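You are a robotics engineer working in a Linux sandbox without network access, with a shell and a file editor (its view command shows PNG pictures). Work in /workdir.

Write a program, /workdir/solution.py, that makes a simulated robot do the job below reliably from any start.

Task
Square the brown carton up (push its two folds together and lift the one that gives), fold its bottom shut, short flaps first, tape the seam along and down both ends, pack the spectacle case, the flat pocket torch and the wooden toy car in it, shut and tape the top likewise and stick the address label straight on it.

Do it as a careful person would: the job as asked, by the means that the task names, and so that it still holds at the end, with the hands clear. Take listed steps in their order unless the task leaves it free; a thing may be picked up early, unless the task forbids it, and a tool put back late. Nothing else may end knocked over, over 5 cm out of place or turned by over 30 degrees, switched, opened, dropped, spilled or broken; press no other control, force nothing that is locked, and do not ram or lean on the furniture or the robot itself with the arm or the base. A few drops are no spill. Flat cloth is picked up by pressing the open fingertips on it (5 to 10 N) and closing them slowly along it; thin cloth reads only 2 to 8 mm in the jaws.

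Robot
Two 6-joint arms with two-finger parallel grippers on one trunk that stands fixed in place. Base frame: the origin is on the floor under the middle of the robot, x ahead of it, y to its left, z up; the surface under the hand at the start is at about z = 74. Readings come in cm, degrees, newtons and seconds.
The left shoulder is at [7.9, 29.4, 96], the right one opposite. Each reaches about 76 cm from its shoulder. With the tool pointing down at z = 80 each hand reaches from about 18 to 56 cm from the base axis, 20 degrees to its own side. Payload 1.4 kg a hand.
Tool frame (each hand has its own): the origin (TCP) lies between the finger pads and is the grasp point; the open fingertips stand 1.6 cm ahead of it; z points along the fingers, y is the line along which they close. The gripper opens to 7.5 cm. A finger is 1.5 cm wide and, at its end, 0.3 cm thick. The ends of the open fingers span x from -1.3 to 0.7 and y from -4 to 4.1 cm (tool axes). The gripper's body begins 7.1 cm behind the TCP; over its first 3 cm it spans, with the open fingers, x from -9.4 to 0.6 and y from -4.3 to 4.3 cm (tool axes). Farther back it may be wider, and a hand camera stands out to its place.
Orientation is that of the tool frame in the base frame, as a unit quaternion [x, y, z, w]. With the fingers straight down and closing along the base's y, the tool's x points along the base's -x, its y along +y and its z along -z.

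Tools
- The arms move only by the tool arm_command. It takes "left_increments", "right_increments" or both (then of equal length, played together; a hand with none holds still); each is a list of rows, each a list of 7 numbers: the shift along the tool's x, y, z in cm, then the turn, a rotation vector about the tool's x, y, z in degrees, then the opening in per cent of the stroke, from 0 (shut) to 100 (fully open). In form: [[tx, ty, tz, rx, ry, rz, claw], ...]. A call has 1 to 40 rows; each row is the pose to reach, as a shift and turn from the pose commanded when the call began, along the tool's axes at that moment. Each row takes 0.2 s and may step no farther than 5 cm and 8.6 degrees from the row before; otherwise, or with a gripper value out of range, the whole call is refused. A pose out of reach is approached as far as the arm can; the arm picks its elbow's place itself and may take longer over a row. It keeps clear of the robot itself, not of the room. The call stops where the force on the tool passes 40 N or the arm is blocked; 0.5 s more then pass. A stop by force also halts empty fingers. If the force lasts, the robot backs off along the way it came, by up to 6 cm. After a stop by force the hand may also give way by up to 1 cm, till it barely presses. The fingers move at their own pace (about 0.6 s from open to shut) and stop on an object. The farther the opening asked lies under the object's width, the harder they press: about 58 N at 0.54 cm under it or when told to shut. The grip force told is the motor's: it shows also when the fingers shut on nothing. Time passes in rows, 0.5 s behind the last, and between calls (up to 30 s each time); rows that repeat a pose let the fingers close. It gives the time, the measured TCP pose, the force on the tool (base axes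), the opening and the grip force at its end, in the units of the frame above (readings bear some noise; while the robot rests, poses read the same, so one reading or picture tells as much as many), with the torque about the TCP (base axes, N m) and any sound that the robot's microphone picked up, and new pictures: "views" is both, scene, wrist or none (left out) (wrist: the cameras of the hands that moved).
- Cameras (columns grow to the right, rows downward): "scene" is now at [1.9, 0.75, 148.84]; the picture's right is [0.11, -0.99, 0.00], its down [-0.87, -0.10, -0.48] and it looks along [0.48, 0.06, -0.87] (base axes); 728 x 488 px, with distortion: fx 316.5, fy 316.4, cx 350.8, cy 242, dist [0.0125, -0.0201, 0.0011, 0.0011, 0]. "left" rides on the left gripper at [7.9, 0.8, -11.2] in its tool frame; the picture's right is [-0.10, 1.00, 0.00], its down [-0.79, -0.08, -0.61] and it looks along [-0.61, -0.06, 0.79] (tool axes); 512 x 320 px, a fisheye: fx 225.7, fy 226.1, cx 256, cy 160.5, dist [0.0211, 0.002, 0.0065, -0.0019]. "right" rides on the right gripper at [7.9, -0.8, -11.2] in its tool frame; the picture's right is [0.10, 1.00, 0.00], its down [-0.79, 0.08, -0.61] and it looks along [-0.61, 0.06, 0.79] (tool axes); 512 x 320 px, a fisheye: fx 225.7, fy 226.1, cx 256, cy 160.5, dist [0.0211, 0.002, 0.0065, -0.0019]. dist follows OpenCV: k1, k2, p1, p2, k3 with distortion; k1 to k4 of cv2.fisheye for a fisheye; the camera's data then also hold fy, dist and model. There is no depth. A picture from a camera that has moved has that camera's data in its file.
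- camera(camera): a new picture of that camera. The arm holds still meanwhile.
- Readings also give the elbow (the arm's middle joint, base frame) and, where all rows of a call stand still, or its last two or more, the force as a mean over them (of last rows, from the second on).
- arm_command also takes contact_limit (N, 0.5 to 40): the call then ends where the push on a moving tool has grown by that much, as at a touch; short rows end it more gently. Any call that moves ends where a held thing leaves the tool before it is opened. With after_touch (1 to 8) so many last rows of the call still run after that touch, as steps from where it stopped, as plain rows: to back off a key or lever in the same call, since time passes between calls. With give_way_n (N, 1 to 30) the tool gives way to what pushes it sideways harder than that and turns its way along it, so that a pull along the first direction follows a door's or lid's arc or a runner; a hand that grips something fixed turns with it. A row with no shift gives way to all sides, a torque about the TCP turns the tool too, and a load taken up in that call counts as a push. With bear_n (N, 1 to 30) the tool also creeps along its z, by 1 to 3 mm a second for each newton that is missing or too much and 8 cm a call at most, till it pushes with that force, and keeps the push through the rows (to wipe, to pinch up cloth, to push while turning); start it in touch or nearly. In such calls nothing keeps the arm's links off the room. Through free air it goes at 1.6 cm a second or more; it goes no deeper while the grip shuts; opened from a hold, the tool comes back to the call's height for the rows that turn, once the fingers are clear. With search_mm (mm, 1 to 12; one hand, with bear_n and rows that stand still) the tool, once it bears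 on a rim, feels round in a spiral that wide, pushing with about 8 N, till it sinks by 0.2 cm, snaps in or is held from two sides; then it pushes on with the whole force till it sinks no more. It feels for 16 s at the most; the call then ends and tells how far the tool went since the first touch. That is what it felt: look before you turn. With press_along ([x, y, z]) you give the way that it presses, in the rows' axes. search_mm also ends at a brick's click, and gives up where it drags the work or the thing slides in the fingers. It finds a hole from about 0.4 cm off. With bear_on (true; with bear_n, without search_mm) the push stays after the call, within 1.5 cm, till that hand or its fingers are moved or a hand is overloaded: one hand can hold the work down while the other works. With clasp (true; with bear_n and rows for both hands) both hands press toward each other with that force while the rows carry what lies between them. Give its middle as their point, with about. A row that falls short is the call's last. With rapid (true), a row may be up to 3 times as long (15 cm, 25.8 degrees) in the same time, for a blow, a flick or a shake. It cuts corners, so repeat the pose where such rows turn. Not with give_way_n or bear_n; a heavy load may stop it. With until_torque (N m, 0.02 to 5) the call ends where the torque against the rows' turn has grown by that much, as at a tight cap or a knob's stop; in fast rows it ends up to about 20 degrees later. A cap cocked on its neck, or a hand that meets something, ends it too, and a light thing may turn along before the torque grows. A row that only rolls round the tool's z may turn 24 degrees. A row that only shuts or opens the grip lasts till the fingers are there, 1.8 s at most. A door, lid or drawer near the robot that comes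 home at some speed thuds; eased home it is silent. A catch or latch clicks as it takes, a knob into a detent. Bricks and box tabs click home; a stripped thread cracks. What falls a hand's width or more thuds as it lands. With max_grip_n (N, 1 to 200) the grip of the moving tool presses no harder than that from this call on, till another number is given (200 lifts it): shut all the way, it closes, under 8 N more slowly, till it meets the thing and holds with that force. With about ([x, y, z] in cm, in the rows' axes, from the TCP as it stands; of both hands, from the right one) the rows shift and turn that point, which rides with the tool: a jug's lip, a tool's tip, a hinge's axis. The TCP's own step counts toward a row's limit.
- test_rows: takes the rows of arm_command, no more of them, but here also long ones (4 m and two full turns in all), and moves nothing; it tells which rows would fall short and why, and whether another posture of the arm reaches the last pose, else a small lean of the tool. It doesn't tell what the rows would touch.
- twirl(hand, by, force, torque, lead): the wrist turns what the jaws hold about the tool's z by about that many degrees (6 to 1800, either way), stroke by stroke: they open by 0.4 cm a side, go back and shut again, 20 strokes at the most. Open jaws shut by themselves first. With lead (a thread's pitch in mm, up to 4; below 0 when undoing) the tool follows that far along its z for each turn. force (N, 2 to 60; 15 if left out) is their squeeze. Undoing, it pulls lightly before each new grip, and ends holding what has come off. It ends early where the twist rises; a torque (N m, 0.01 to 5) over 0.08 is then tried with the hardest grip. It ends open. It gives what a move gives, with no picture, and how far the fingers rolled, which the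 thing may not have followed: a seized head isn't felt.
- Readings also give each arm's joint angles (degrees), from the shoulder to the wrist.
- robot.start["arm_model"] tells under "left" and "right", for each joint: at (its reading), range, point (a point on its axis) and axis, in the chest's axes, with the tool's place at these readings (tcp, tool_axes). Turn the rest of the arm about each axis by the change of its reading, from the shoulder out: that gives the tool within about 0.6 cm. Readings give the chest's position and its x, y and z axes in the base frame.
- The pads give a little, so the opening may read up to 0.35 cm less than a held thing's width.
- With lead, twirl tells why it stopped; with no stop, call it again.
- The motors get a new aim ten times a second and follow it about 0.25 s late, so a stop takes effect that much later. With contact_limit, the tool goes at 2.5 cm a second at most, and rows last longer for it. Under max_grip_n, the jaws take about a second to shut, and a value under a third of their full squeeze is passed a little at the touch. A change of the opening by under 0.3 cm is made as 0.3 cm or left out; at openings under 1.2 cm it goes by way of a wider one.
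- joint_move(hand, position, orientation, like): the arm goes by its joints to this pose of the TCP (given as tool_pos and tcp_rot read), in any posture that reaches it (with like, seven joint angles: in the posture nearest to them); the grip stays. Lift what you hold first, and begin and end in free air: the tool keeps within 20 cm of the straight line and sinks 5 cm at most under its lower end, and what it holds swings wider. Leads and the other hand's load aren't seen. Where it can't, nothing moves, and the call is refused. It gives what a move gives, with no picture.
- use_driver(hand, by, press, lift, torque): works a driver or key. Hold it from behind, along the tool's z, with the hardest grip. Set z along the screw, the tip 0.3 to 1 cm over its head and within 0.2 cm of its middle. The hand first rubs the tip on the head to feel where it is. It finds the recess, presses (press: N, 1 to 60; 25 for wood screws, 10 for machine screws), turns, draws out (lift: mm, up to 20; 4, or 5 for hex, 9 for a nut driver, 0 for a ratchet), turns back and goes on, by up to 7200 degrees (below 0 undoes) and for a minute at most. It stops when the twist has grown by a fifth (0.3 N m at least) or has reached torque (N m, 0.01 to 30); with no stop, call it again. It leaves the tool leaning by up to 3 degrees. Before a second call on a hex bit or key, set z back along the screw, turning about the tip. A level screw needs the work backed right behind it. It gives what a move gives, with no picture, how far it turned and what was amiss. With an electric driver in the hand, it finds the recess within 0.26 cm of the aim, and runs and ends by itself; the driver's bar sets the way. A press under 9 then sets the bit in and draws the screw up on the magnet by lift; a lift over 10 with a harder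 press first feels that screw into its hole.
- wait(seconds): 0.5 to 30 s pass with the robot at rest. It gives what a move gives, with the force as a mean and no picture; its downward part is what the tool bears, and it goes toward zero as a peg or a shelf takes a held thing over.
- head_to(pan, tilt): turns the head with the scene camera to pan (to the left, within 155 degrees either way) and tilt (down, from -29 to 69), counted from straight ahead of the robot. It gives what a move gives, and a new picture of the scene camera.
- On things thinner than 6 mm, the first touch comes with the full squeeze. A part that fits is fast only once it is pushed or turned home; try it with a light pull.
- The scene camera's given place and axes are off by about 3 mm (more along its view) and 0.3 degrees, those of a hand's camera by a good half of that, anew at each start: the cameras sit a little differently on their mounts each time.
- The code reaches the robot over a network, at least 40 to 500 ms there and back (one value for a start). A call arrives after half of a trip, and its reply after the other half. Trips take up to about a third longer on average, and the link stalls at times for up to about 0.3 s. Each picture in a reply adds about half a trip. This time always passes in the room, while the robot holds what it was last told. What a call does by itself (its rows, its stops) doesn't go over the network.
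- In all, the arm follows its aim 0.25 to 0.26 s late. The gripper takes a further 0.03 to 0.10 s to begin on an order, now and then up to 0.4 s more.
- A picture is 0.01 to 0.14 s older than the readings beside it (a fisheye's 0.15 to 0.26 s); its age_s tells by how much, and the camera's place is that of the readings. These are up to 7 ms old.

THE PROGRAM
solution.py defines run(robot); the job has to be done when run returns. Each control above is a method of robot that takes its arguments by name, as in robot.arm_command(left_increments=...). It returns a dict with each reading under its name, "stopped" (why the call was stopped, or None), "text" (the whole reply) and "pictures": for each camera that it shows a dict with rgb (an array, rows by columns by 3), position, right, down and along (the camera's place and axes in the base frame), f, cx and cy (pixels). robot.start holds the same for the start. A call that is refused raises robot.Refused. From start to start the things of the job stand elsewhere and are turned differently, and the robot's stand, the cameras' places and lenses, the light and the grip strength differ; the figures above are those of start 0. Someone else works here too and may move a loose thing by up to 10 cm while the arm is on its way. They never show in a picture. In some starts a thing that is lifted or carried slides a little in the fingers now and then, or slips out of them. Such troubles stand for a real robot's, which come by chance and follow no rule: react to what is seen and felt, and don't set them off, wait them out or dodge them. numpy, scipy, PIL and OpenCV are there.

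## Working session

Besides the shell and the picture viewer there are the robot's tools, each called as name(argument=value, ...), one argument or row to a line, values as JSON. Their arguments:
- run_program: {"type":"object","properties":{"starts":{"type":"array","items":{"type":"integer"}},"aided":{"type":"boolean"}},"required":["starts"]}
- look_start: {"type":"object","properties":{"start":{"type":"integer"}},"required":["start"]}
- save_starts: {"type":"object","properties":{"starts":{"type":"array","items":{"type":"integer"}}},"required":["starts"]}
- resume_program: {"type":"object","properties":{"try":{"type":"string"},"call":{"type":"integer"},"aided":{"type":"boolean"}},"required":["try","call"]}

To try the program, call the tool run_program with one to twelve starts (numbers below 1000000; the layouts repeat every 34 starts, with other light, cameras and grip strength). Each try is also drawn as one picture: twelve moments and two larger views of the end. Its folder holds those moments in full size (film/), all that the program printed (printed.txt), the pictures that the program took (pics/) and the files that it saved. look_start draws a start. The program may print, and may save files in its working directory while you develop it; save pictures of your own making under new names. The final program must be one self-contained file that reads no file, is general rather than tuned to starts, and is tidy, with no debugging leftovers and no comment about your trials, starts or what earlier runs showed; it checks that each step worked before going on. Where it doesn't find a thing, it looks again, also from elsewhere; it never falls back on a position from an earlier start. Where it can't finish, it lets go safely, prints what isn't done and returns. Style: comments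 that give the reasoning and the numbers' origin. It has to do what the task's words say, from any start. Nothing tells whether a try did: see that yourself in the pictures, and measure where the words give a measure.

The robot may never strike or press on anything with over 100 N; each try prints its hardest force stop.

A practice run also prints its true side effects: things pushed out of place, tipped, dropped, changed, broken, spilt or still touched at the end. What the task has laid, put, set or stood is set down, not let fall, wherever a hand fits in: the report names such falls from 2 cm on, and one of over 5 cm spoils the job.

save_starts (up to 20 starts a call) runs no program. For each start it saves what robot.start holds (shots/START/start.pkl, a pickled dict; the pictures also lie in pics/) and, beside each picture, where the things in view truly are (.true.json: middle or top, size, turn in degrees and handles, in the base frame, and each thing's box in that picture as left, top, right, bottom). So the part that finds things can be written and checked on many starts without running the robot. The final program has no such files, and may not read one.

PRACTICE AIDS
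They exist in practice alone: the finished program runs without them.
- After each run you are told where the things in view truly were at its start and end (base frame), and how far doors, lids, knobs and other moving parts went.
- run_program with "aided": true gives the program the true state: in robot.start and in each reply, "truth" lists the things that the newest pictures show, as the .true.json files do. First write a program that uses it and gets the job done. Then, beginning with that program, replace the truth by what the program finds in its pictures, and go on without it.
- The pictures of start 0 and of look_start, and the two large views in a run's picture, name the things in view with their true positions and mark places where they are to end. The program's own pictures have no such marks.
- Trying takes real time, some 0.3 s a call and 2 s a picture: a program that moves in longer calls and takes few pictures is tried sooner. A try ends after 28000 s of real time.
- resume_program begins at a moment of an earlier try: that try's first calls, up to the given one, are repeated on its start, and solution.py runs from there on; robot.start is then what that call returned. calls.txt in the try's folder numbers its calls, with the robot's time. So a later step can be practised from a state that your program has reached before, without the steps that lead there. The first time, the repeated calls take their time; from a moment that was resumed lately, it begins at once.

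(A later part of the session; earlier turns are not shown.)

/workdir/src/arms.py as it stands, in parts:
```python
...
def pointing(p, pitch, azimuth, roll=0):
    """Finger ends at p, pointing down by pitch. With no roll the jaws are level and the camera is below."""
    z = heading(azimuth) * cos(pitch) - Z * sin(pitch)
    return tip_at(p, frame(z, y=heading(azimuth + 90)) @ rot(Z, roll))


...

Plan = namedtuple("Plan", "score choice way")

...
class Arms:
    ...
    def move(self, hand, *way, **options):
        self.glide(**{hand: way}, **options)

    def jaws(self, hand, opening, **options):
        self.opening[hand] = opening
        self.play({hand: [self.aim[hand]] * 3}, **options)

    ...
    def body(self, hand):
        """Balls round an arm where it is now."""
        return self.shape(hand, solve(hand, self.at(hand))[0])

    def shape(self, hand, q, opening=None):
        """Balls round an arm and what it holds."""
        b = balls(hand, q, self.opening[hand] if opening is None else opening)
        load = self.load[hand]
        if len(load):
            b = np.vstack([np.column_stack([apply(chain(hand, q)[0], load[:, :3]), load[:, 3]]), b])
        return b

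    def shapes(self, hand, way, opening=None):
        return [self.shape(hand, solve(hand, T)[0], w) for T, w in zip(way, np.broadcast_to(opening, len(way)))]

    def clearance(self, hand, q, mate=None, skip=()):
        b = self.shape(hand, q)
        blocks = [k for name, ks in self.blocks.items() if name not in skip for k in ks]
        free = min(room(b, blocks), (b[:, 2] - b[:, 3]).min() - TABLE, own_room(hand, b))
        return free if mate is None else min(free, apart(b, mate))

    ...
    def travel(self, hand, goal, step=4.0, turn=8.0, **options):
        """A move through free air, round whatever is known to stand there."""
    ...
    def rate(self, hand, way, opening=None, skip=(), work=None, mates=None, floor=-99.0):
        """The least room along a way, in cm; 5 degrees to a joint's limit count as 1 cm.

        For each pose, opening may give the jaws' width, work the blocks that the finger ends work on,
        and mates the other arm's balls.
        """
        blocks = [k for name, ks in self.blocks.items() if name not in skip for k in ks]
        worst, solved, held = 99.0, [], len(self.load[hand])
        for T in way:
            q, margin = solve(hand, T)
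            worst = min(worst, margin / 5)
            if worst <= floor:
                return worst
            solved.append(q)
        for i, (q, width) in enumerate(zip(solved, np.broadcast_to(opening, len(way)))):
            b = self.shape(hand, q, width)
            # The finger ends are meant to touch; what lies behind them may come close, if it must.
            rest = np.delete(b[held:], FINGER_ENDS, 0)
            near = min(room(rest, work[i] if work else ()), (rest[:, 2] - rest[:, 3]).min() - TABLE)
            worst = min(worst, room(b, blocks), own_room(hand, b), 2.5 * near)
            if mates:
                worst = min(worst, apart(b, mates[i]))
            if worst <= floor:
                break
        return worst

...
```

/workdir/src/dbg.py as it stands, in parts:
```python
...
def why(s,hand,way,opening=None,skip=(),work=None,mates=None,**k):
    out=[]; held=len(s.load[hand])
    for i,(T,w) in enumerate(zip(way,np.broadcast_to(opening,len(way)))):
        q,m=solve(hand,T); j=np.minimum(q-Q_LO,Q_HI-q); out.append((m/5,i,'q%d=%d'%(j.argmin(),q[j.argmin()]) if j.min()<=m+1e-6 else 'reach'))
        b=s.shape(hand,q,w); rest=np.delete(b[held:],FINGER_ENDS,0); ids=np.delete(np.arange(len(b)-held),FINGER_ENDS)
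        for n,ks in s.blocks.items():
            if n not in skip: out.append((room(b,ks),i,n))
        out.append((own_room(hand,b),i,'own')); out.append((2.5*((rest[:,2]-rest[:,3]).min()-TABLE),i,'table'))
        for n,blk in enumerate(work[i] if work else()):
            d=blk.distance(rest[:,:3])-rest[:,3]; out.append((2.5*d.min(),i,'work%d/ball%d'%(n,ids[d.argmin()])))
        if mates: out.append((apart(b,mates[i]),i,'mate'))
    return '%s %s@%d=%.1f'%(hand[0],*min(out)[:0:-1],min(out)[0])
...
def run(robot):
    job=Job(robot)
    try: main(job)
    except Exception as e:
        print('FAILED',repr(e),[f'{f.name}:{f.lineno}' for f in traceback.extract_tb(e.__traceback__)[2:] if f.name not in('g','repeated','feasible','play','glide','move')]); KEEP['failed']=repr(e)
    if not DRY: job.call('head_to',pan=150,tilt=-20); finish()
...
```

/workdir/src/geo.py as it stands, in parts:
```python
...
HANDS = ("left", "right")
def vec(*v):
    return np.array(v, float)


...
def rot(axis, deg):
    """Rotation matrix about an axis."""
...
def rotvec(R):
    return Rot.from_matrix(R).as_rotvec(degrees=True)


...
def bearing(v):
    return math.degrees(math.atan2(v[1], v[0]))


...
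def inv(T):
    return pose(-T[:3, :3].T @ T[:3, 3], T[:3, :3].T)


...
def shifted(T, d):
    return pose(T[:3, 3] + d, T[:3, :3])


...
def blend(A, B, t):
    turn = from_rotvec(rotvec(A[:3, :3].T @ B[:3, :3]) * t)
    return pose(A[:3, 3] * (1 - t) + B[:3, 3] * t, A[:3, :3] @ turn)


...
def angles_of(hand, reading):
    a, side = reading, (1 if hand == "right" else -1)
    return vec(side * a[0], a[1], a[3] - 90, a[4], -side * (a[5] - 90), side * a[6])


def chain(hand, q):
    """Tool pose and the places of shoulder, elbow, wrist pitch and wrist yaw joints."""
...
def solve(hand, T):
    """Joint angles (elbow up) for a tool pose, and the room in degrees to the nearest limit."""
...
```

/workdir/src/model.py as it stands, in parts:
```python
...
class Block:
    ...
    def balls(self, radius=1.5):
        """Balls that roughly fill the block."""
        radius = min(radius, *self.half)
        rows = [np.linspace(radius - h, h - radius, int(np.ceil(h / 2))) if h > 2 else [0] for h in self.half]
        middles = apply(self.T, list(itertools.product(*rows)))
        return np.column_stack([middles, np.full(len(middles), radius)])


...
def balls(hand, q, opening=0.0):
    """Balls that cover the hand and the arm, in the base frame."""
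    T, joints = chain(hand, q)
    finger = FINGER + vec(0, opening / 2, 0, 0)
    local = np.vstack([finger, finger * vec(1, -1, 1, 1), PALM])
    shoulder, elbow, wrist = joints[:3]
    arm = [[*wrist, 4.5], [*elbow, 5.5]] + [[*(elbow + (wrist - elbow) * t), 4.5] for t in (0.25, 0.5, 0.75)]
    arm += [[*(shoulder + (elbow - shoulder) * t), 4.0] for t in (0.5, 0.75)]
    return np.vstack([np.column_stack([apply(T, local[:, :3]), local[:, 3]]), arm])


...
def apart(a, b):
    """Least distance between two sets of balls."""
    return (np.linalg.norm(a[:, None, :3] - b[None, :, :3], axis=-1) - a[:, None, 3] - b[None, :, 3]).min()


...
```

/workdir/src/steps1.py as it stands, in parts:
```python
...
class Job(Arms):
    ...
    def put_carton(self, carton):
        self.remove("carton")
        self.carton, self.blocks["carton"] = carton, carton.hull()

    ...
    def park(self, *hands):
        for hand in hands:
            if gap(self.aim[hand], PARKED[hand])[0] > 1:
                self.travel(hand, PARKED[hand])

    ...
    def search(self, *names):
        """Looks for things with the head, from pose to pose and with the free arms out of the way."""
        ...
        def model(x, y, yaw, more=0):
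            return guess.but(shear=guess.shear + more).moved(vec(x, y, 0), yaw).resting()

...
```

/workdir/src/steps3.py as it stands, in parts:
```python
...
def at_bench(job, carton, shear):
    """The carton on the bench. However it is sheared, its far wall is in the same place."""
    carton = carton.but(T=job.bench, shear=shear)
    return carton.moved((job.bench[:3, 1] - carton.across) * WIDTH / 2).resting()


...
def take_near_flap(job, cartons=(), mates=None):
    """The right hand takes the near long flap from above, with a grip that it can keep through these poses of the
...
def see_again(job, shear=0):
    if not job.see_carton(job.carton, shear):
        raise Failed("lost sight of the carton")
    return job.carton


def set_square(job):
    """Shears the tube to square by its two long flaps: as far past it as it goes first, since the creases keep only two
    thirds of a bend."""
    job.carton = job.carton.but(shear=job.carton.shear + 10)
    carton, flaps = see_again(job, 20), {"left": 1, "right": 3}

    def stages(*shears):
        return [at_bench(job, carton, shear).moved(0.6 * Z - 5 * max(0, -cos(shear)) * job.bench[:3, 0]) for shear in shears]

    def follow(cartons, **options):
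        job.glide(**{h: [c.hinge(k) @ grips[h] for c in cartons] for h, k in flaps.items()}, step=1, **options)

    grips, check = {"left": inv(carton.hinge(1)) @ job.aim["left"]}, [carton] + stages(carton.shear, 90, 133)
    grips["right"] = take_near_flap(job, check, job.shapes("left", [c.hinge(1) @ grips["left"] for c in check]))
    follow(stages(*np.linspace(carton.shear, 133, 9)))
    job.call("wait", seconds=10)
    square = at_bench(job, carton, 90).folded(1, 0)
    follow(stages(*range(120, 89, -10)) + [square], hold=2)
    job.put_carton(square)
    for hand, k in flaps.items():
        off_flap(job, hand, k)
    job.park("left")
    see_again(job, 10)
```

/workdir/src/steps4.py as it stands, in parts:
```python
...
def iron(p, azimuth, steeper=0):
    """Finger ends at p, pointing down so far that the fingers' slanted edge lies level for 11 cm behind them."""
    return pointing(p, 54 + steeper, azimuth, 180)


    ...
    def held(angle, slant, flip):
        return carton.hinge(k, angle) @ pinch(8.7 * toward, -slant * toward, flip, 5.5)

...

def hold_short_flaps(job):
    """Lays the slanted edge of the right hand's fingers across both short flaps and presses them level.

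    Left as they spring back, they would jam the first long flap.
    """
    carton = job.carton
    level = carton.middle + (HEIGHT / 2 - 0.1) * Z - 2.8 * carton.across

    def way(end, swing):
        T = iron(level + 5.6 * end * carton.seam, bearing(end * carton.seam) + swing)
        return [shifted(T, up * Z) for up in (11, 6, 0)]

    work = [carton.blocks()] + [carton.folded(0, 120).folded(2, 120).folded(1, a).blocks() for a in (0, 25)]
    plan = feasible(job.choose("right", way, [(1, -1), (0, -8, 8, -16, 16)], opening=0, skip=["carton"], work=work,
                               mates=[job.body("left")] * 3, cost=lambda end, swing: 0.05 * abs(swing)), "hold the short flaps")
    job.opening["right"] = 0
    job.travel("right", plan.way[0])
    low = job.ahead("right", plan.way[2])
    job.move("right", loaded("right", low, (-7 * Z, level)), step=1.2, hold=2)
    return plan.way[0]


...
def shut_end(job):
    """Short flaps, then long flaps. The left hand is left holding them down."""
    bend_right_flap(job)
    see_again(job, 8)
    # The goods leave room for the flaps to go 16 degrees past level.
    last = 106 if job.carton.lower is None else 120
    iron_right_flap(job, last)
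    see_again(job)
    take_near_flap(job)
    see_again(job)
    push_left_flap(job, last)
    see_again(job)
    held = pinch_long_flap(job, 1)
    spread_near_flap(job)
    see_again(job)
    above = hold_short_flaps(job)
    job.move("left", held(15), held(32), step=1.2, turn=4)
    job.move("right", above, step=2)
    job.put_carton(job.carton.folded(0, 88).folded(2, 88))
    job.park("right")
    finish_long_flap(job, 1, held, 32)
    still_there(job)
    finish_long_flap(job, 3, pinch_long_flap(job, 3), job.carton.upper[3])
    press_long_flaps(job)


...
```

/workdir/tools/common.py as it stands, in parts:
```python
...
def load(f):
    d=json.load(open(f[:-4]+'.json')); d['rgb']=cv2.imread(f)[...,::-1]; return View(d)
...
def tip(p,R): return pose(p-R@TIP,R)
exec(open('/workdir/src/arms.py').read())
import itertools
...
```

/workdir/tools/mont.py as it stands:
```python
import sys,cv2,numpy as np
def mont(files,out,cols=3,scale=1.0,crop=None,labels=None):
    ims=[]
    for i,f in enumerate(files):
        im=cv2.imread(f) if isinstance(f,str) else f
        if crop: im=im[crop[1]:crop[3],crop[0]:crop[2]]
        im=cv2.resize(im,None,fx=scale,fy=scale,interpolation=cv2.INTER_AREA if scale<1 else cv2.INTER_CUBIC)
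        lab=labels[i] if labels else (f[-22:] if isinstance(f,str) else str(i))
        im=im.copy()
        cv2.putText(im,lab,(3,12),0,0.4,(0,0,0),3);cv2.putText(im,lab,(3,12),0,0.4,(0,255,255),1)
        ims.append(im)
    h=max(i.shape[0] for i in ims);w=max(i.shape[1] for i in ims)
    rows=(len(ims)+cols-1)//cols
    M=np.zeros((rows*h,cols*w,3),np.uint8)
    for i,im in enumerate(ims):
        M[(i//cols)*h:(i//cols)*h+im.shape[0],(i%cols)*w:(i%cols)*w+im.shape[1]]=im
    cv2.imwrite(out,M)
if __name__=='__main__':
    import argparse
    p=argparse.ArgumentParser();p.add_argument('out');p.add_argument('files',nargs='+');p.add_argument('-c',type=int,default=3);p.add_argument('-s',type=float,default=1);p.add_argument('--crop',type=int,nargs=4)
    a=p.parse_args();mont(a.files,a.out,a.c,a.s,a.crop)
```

```bash
cd /workdir && cat > tools/_b.py <<'E'
import sys,pickle,glob,numpy as np
exec(open('/workdir/src/geo.py').read()+open('/workdir/src/model.py').read()); np.set_printoptions(precision=1,suppress=True,linewidth=200)
L=pickle.load(open(glob.glob(f'/workdir/runs/{sys.argv[1]}*')[0]+'/log.pkl','rb'))
for i in map(int,sys.argv[2:]):
    r=L[i]; print([l for l in r['text'].split('\n') if 'reach' in l or 'meet' in l])
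    B={h:balls(h,angles_of(h,r[h+'_joint angles']),r[h+'_grip_width']) for h in HANDS}
    a,b=B['left'],B['right']; D=np.linalg.norm(a[:,None,:3]-b[None,:,:3],axis=-1)-a[:,None,3]-b[None,:,3]
    for k in np.argsort(D,axis=None)[:4]: i_,j_=np.unravel_index(k,D.shape); print('  l',i_,'r',j_,round(D[i_,j_],1),a[i_],b[j_])
E
./py tools/_b.py 053 30 31 32; grep -l "would meet" runs/*/printed.txt | head; ./py tools/mont.py view/a.png $(ls runs/053_start3/film/*.png | sed -n 10,10p) -c 1 -s 2.2 --crop 150 0 560 280
```

```text
[]
runs/013_start3/printed.txt
runs/037_start0/printed.txt
runs/053_start3/printed.txtTraceback (most recent call last):
  File "/workdir/tools/_b.py", line 6, in <module>
    B={h:balls(h,angles_of(h,r[h+'_joint angles']),r[h+'_grip_width']) for h in HANDS}
                             ~^^^^^^^^^^^^^^^^^^^
KeyError: 'left_joint angles'
```

View /workdir/view/a.png

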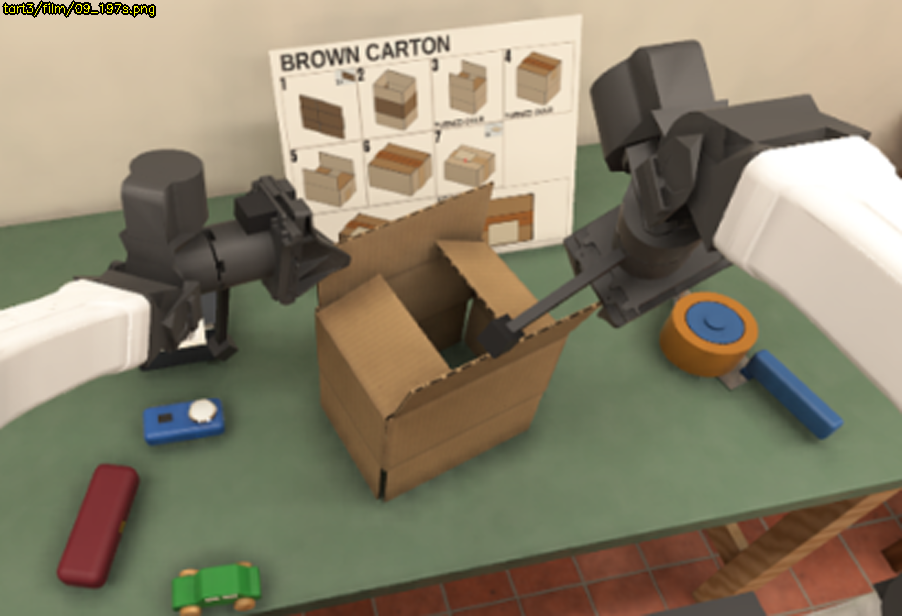

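```bash
cd /workdir && sed -i "s/angles_of(h,r\[h+'_joint angles'\])/solve(h,pose(r[h+'_tool_pos'],Rot.from_quat(r[h+'_tcp_rot']).as_matrix()))[0]/" tools/_b.py && ./py tools/_b.py 053 30 31 32; grep -a "would meet" runs/037_start0/printed.txt | cut -c1-250; python3 - <<'E'
import pickle
L=pickle.load(open('/workdir/runs/053_start3/log.pkl','rb')); print([k for k in L[31] if 'left' not in k and 'right' not in k], [k for k in L[31] if 'left' in k])
E
```

```text
[]
#30 t431 r [ 28.6   7.4 104. ] e [ 1.1 -2.1 -0.5] 3 F [ 0. -2. -5.] w 2.17  right hand out of reach, approached as far as the arm can: row 2 (row 2: the arm would meet the other arm; short by 1.0 cm and 0.0 degrees)
['stopped', 'text', 't', 'chest position', 'chest axes', 'head pan, tilt', 'truth', 'job'] ['left_tool_pos', 'left_tcp_rot', 'left_ft_force', 'left_wrist_torque', 'left_grip_width', 'left_finger_force', 'left_joint angles', 'left_elbow', 'left hand out of reach, approached as far as the arm can', "left joints allow a turn about the tool's z of", 'left_cmd']Traceback (most recent call last):
  File "/workdir/tools/_b.py", line 6, in <module>
    B={h:balls(h,solve(h,pose(r[h+'_tool_pos'],Rot.from_quat(r[h+'_tcp_rot']).as_matrix()))[0],r[h+'_grip_width']) for h in HANDS}
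                              ~^^^^^^^^^^^^^^^
KeyError: 'left_tool_pos'
```

```bash
cd /workdir && ./py tools/_b.py 053 29 31 32
```

```text
[]
  l 20 r 27 7.1 [ 50.2  -5.2 107.1   1.4] [ 42.5 -14.7 111.6   4.5]
  l 20 r 24 7.1 [ 50.2  -5.2 107.1   1.4] [ 42.5 -14.7 104.1   4. ]
  l 17 r 24 7.2 [ 50.   -4.6 103.3   1.4] [ 42.5 -14.7 104.1   4. ]
  l 12 r 24 7.7 [ 52.8  -7.4 102.7   1. ] [ 42.5 -14.7 104.1   4. ]
['left hand out of reach, approached as far as the arm can: row 3 (row 3: the arm would meet the other arm; short by 0.4 cm and 4.0 degrees)']
  l 20 r 24 5.8 [ 48.6  -5.6 106.6   1.4] [ 42.5 -14.7 104.1   4. ]
  l 20 r 27 6.1 [ 48.6  -5.6 106.6   1.4] [ 42.6 -14.6 111.5   4.5]
  l 17 r 24 6.3 [ 48.8  -4.9 102.9   1.4] [ 42.5 -14.7 104.1   4. ]
  l 13 r 24 6.4 [ 51.4  -8.  106.5   1. ] [ 42.5 -14.7 104.1   4. ]
['right hand out of reach, approached as far as the arm can: row 1 (row 1: the arm would meet the other arm; short by 1.7 cm and 0.0 degrees)']
  l 20 r 24 5.9 [ 48.6  -5.6 106.6   1.4] [ 42.5 -14.7 104.1   4. ]
  l 20 r 27 6.1 [ 48.6  -5.6 106.6   1.4] [ 42.6 -14.6 111.5   4.5]
  l 17 r 24 6.3 [ 48.8  -4.9 102.9   1.4] [ 42.5 -14.7 104.1   4. ]
  l 13 r 24 6.4 [ 51.4  -8.  106.5   1. ] [ 42.5 -14.7 104.1   4. ]
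```

```bash
cd /workdir && cat > src/e34.py <<'E'
def main(job):
    job.blocks={}; rng=np.random.default_rng(1); out=[]; shown=0
    job.park(*HANDS)
    for p,pitch,az,roll in (((48,-6,104),10,-66,-20),((44,-12,104),40,-75,-45),((46,-12,106),55,-50,90),((45,-8,104),25,-60,180)):
        job.travel('left',pointing(vec(*p),pitch,az,roll)); job.opening['right']=0; job.opening['left']=0
        start=pointing(vec(38,-42,108),55,0,0); job.travel('right',start); job.jaws('left',0)
        mate=job.body('left'); n=0
        while n<45:
            G=pointing(vec(*p)+rng.uniform([-12,-10,-12],[8,8,6]),rng.uniform(20,85),rng.uniform(-80,110),rng.uniform(-180,180))
            if solve('right',G)[1]<5: continue
            S=shifted(G,vec(-4,-26,2))
            if solve('right',S)[1]<5: continue
            q0,q1=solve('right',start)[0],solve('right',S)[0]
            way=[chain('right',q0+(q1-q0)*t)[0] for t in np.linspace(0,1,7)[1:]]+[blend(S,G,t) for t in np.linspace(0,1,34)[1:]]
            if min(solve('right',T)[1] for T in way)<4 or min(apart(job.shape('right',solve('right',T)[0]),mate) for T in way[:7])<9: continue
            rows=[inv(job.aim['right'])@T for T in way]; n+=1
            try: r=job.robot.test_rows(right_increments=[[*M[:3,3].tolist(),*rotvec(M[:3,:3]).tolist(),0] for M in rows])
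            except Exception as e: print(repr(e)[:200]); continue
            if shown<2 and 'meet' in r['text']: print(r['text'][:500]); shown+=1
            out.append((job.aim['left'],way,r['text']))
    pickle.dump(out,open('self.pkl','wb'))
E
./build e34
```

```text
(no output)
```

run_program(
  starts=[3],
)

```text
start 3: the program ran to its end; ended at 55 s after 195 calls; force stops 0; side effects: none; picture: runs/054_start3/film.png
truly, at the start (base frame, cm): brown carton middle [47.0, -17.0, 74.2], turned -90.0 degrees; spectacle case middle [41.6, 19.4, 75.7], turned -20.0 degrees; brown carton inside top [42.5, -17.0, 82.3], turned -90.0 degrees; flat pocket torch middle [54.1, 8.8, 75.5], turned -91.0 degrees; wooden toy car middle [31.1, 7.2, 75.9], turned 86.0 degrees; address label middle [66.5, 8.0, 81.5], turned -90.0 degrees; brown carton front bottom flap middle [37.9, -17.0, 74.2], turned to 0.0 degrees (shut 90.0, open 0.0); brown carton left bottom flap middle [38.3, -14.0, 74.8], turned to 0.0 degrees (shut 90.0, open 0.0); brown carton back bottom flap middle [37.9, -33.0, 75.1], turned to 0.0 degrees (shut 90.0, open 0.0); brown carton left wall middle [47.0, -14.0, 74.8], turned to 2.0 degrees (shut 90.0, open 0.0); brown carton back wall middle [47.0, -33.0, 75.1], turned to 178.0 degrees (shut 90.0, open 0.0); brown carton left top flap middle [55.7, -14.0, 74.8], turned to 0.0 degrees (shut 90.0, open 0.0); brown carton front top flap middle [56.1, -17.0, 74.2], turned to 0.0 degrees (shut 90.0, open 0.0); brown carton back top flap middle [56.1, -33.0, 75.1], turned to 0.0 degrees (shut 90.0, open 0.0)
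truly, at the end (base frame, cm): brown carton middle [47.0, -17.0, 74.2], turned -90.0 degrees; spectacle case middle [41.6, 19.4, 75.7], turned -20.0 degrees; brown carton inside top [42.5, -17.0, 82.3], turned -90.0 degrees; flat pocket torch middle [54.1, 8.8, 75.5], turned -91.0 degrees; wooden toy car middle [31.1, 7.2, 75.9], turned 86.0 degrees; address label middle [66.5, 8.0, 81.5], turned -90.0 degrees; brown carton left bottom flap middle [38.3, -14.0, 74.8], turned to 0.0 degrees (shut 90.0, open 0.0); brown carton left wall middle [47.0, -14.0, 74.8], turned to 2.0 degrees (shut 90.0, open 0.0); brown carton front bottom flap middle [37.9, -17.0, 74.2], turned to 0.0 degrees (shut 90.0, open 0.0); brown carton left top flap middle [55.7, -14.0, 74.8], turned to 0.0 degrees (shut 90.0, open 0.0); brown carton front top flap middle [56.1, -17.0, 74.2], turned to 0.0 degrees (shut 90.0, open 0.0); brown carton back bottom flap middle [37.9, -33.0, 75.1], turned to 0.0 degrees (shut 90.0, open 0.0); brown carton back wall middle [47.0, -33.0, 75.1], turned to 178.0 degrees (shut 90.0, open 0.0); brown carton back top flap middle [56.1, -33.0, 75.1], turned to 0.0 degrees (shut 90.0, open 0.0); blue tape gun middle [50.4, -61.6, 76.9], turned 10.0 degrees; label feeder middle [69.1, 8.0, 77.7], turned -90.0 degrees
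truly, parts that move: brown carton front bottom flap turns from 90 (shut) to 0 (open) degrees: 0 at the start, 0 to 0 on the way, 0 at the end; brown carton left bottom flap turns from 90 (shut) to 0 (open) degrees: 0 at the start, 0 to 0 on the way, 0 at the end; brown carton back bottom flap turns from 90 (shut) to 0 (open) degrees: 0 at the start, 0 to 0 on the way, 0 at the end; brown carton left wall turns from 90 (shut) to 0 (open) degrees: 2 at the start, 2 to 2 on the way, 2 at the end; brown carton back wall turns from 90 (shut) to 0 (open) degrees: 178 at the start, 178 to 178 on the way, 178 at the end; brown carton left top flap turns from 90 (shut) to 0 (open) degrees: 0 at the start, 0 to 0 on the way, 0 at the end; brown carton front top flap turns from 90 (shut) to 0 (open) degrees: 0 at the start, 0 to 0 on the way, 0 at the end; brown carton back top flap turns from 90 (shut) to 0 (open) degrees: 0 at the start, 0 to 0 on the way, 0 at the end
```

```bash
cd /workdir && ./show 054 500 20
```

```text
## 054_start3
right hand would fall short: row 37, 38, 39 (row 37: the arm would meet the other arm; short by 0.8 cm and 0.0 degrees; no clear posture reaches the last pose from here; it does with the tool turned by [8.0, 4.0, 12.0] degrees about the base axes)
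right hand would fall short: row 38, 39 (row 38: the arm would meet the other arm; short by 0.3 cm and 0.0 degrees; no clear posture reaches the last pose from here; it does with the tool turned by [6.0, 12.0, 7.0] degrees about the base axes)
  !! margin 9 left -1.1 [-51.  50. -70.  75.   0.  90.] main
  !! margin 11 left -1.1 [-51.  50. -70.  75.   0.  90.] main
  !! margin 12 left -51.6 [ -37.   12.   26.  -11.  -21. -170.] main
#12 t46 l [ 41.1  -8.  103.2] e [-3.2 -1.2 -1.7] 52 F [ 2. -1.  0.] w 0.0  left hand out of reach, approached as far as the arm can: row 29 (row 29: joint 6 at its end (1 is at the shoulder); short by 0.4 cm and 7.0
```

```bash
cd /workdir && cat > tools/_c.py <<'E'
import sys,pickle,glob,re,numpy as np
exec(open('/workdir/src/geo.py').read()+open('/workdir/src/model.py').read()); np.set_printoptions(precision=1,suppress=True,linewidth=200)
D=pickle.load(open('/workdir/runs/054_start3/self.pkl','rb'))
def B(h,T,m):
    q=solve(h,T)[0]; b=balls(h,q,0); pts=chain(h,q)[1]; up=rot(Z,q[0])@rot(Y,q[1]+q[2]+q[3])@Z
    return np.vstack([b,[[*(pts[3]+up*m[0]),m[1]]]]) if m else b
for m in (None,(5,3),(6,3),(7,3),(6,3.5),(6,4)):
    hit=[];ok=[]
    for Lp,way,t in D:
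        g=re.search(r'row (\d+): the arm would meet the other',t); a=B('left',Lp,m)
        if g:
            i=int(g[1])-1; b=B('right',way[i],m); d=np.linalg.norm(a[:,None,:3]-b[None,:,:3],axis=-1)-a[:,None,3]-b[None,:,3]
            hit.append((d.min(),*np.unravel_index(d.argmin(),d.shape)))
    h=np.array([x[0] for x in hit]); print(m,len(h),np.percentile(h,[0,10,50,75,90,100]))
    if m==(6,3.5): print([(round(float(d),1),int(i),int(j)) for d,i,j in sorted(hit)[::-1][:25]])
E
./py tools/_c.py
```

```text
None 55 [-3.6 -1.8  0.   2.   3.2  5.1]
(5, 3) 55 [-3.6 -1.8 -0.4  1.   1.9  2.3]
(6, 3) 55 [-3.6 -1.8 -0.4  0.6  1.4  1.8]
(7, 3) 55 [-3.6 -1.8 -0.5  0.2  0.6  1.8]
(6, 3.5) 55 [-3.6 -1.8 -0.4  0.2  0.9  1.8]
[(1.8, 26, 31), (1.0, 27, 34), (1.0, 24, 34), (0.9, 20, 34), (0.9, 27, 34), (0.9, 11, 34), (0.8, 14, 34), (0.8, 13, 34), (0.7, 6, 34), (0.5, 14, 5), (0.5, 10, 34), (0.4, 16, 34), (0.4, 20, 34), (0.2, 3, 26), (0.2, 6, 34), (0.2, 14, 20), (0.1, 34, 22), (0.0, 10, 22), (-0.0, 22, 34), (-0.1, 26, 34), (-0.1, 34, 34), (-0.2, 22, 34), (-0.2, 24, 34), (-0.2, 10, 34), (-0.4, 13, 34)]
(6, 4) 55 [-3.6 -1.9 -0.8 -0.1  0.4  1.8]
```

```bash
cd /workdir
python3 - <<'E'
s=open('src/model.py').read()
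s=s.replace('''    arm = [[*wrist, 4.5], [*elbow, 5.5]] + [[''','''    motor = joints[3] + 7 * rot(Z, q[0]) @ rot(Y, sum(q[1:4])) @ Z
    arm = [[*motor, 3.3], [*wrist, 4.5], [*elbow, 5.5]] + [[''')
open('src/model.py','w').write(s)
s=open('src/arms.py').read()
s=s.replace("min(free, apart(b, mate))","min(free, apart(b, mate) - ARMS_APART)").replace("worst = min(worst, apart(b, mates[i]))","worst = min(worst, apart(b, mates[i]) - ARMS_APART)")
s=s.replace('''Plan = namedtuple(''','''ARMS_APART = 1.5  # the robot itself refuses to bring its arms closer than about this
Plan = namedtuple(''')
open('src/arms.py','w').write(s)
s=open('src/dbg.py').read()
s=s.replace("out.append((apart(b,mates[i]),i,'mate'))","out.append((apart(b,mates[i])-ARMS_APART,i,'mate'))")
open('src/dbg.py','w').write(s)
s=open('src/steps3.py').read()
s=s.replace('''def set_square(job):''','''def steer(job, hand):
    """Slides the held carton back to the bench: each pinch turns it by the few degrees that the hand is off."""
    seen = see_again(job)
    goal = at_bench(job, seen, seen.shear)
    job.move(hand, goal.T @ inv(seen.T) @ job.aim[hand], step=1, turn=3)
    job.put_carton(goal)


def set_square(job):''')
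open('src/steps3.py','w').write(s)
s=open('src/steps4.py').read()
s=s.replace('''    take_near_flap(job)
    see_again(job)
''','''    take_near_flap(job, [at_bench(job, job.carton, 90)])
    steer(job, "right")
    see_again(job)
''')
s=s.replace('''def hold_short_flaps(job):''','''def hold_short_flaps(job, held):''').replace("above = hold_short_flaps(job)","above = hold_short_flaps(job, held)")
s=s.replace('''mates=[job.body("left")] * 3, cost=lambda end, swing: 0.05 * abs(swing)), "hold the short flaps")''','''mates=job.shapes("left", [held(32)] * 3), cost=lambda swing: 0.05 * abs(swing)), "hold the short flaps")''')
s=s.replace('''    def way(end, swing):
        T = iron(level + 5.6 * end * carton.seam, bearing(end * carton.seam) + swing)''','''    def way(swing):
        T = iron(level + 5.6 * carton.seam, bearing(carton.seam) + swing)''').replace('''way, [(1, -1), (0, -8, 8, -16, 16)], opening=0''','''way, [range(-16, 17, 4)], opening=0''')
s=s.replace("for a in (0, 25)]","for a in (0, 20)]")
open('src/steps4.py','w').write(s)
E
./build e31; LIM=5 ./py tools/dry.py -v 3 | grep -v '^ *==' | grep -v tip | head -22
```

```text
3: t438 calls 166 cpu 4 bench 46 -20 -55 moves 0
   plan 2.0 bend a short flap (55, -1.5, 30, 1) r work10/ball25@5=2.2
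   plan 2.0 press a short flap (-8, 15) r q3=76@0=2.4
   plan 1.6 take the near flap (8, 30, 1) r work10/ball3@3=2.4
   plan 1.0 fold a short flap (30, 15, 30, -45) l mate@7=1.8
   plan 0.9 take a long flap (80, -1) l work4/ball3@4=1.0
   plan -1.0 hold the short flaps (8,) r mate@2=-0.6
   plan 0.8 take a long flap (80, 1) l work4/ball6@4=0.9
   plan 2.9 press the long flaps (35,) l work4/ball11@1=7.8
   plan 1.0 hold the carton for the tape (2, 20, -95, -45) l mate@3=1.1
   plan 2.0 bend a short flap (55, -3, 10, 1) r q3=77@0=2.1
   plan 2.6 press a short flap (-8, 10) r q5=-100@0=3.4
   plan 1.9 take the near flap (8, 0, 1) r work7/ball3@3=2.1
   plan 2.3 fold a short flap (15, 30, 0, -45) l work7/ball14@6=2.8
   plan 0.9 take a long flap (80, -1) l work3/ball3@4=1.0
   plan -1.0 hold the short flaps (8,) r mate@2=-0.6
   plan 0.8 take a long flap (80, 1) l work3/ball6@4=0.9
   plan 2.9 press the long flaps (35,) l wooden toy car@1=6.2
   plan 0.8 hold the carton for the tape (6, 20, -95, -45) l mate@1=1.0
```

```bash
cd /workdir; ls; wc -l src/*.py; cat build
```

```text
__pycache__
build
last
pics
py
runs
shots
show
solution.py
src
start0
tools
view
   277 src/arms.py
    38 src/base0.py
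   118 src/dbg.py
   135 src/dev.py
    22 src/e1.py
    39 src/e10.py
    50 src/e11.py
    48 src/e12.py
    58 src/e13.py
    36 src/e14.py
    45 src/e15.py
    53 src/e16.py
    57 src/e17.py
    50 src/e18.py
    47 src/e19.py
    12 src/e2.py
    54 src/e20.py
    38 src/e21.py
    47 src/e22.py
    64 src/e23.py
    59 src/e24.py
    49 src/e25.py
    40 src/e26.py
    29 src/e3.py
     4 src/e30.py
     8 src/e31.py
     5 src/e32.py
    11 src/e33.py
    21 src/e34.py
    20 src/e4.py
    26 src/e5.py
    29 src/e6.py
    17 src/e7.py
    21 src/e8.py
    30 src/e9.py
   233 src/geo.py
   163 src/model.py
   239 src/see.py
   120 src/steps1.py
   197 src/steps2.py
   298 src/steps3.py
   290 src/steps4.py
    34 src/x.py
  3231 total
#!/bin/bash
# ./build e9 [RUN CALL] -> dev solution (with the commanded state of that moment)
cd /workdir; (cat src/geo.py src/model.py src/arms.py src/see.py $(ls src/steps*.py 2>/dev/null) src/dbg.py src/$1.py; [ -n "$2" ] && python3 tools/resume.py $2 "$3") > solution.py; python3 -m py_compile solution.py
```

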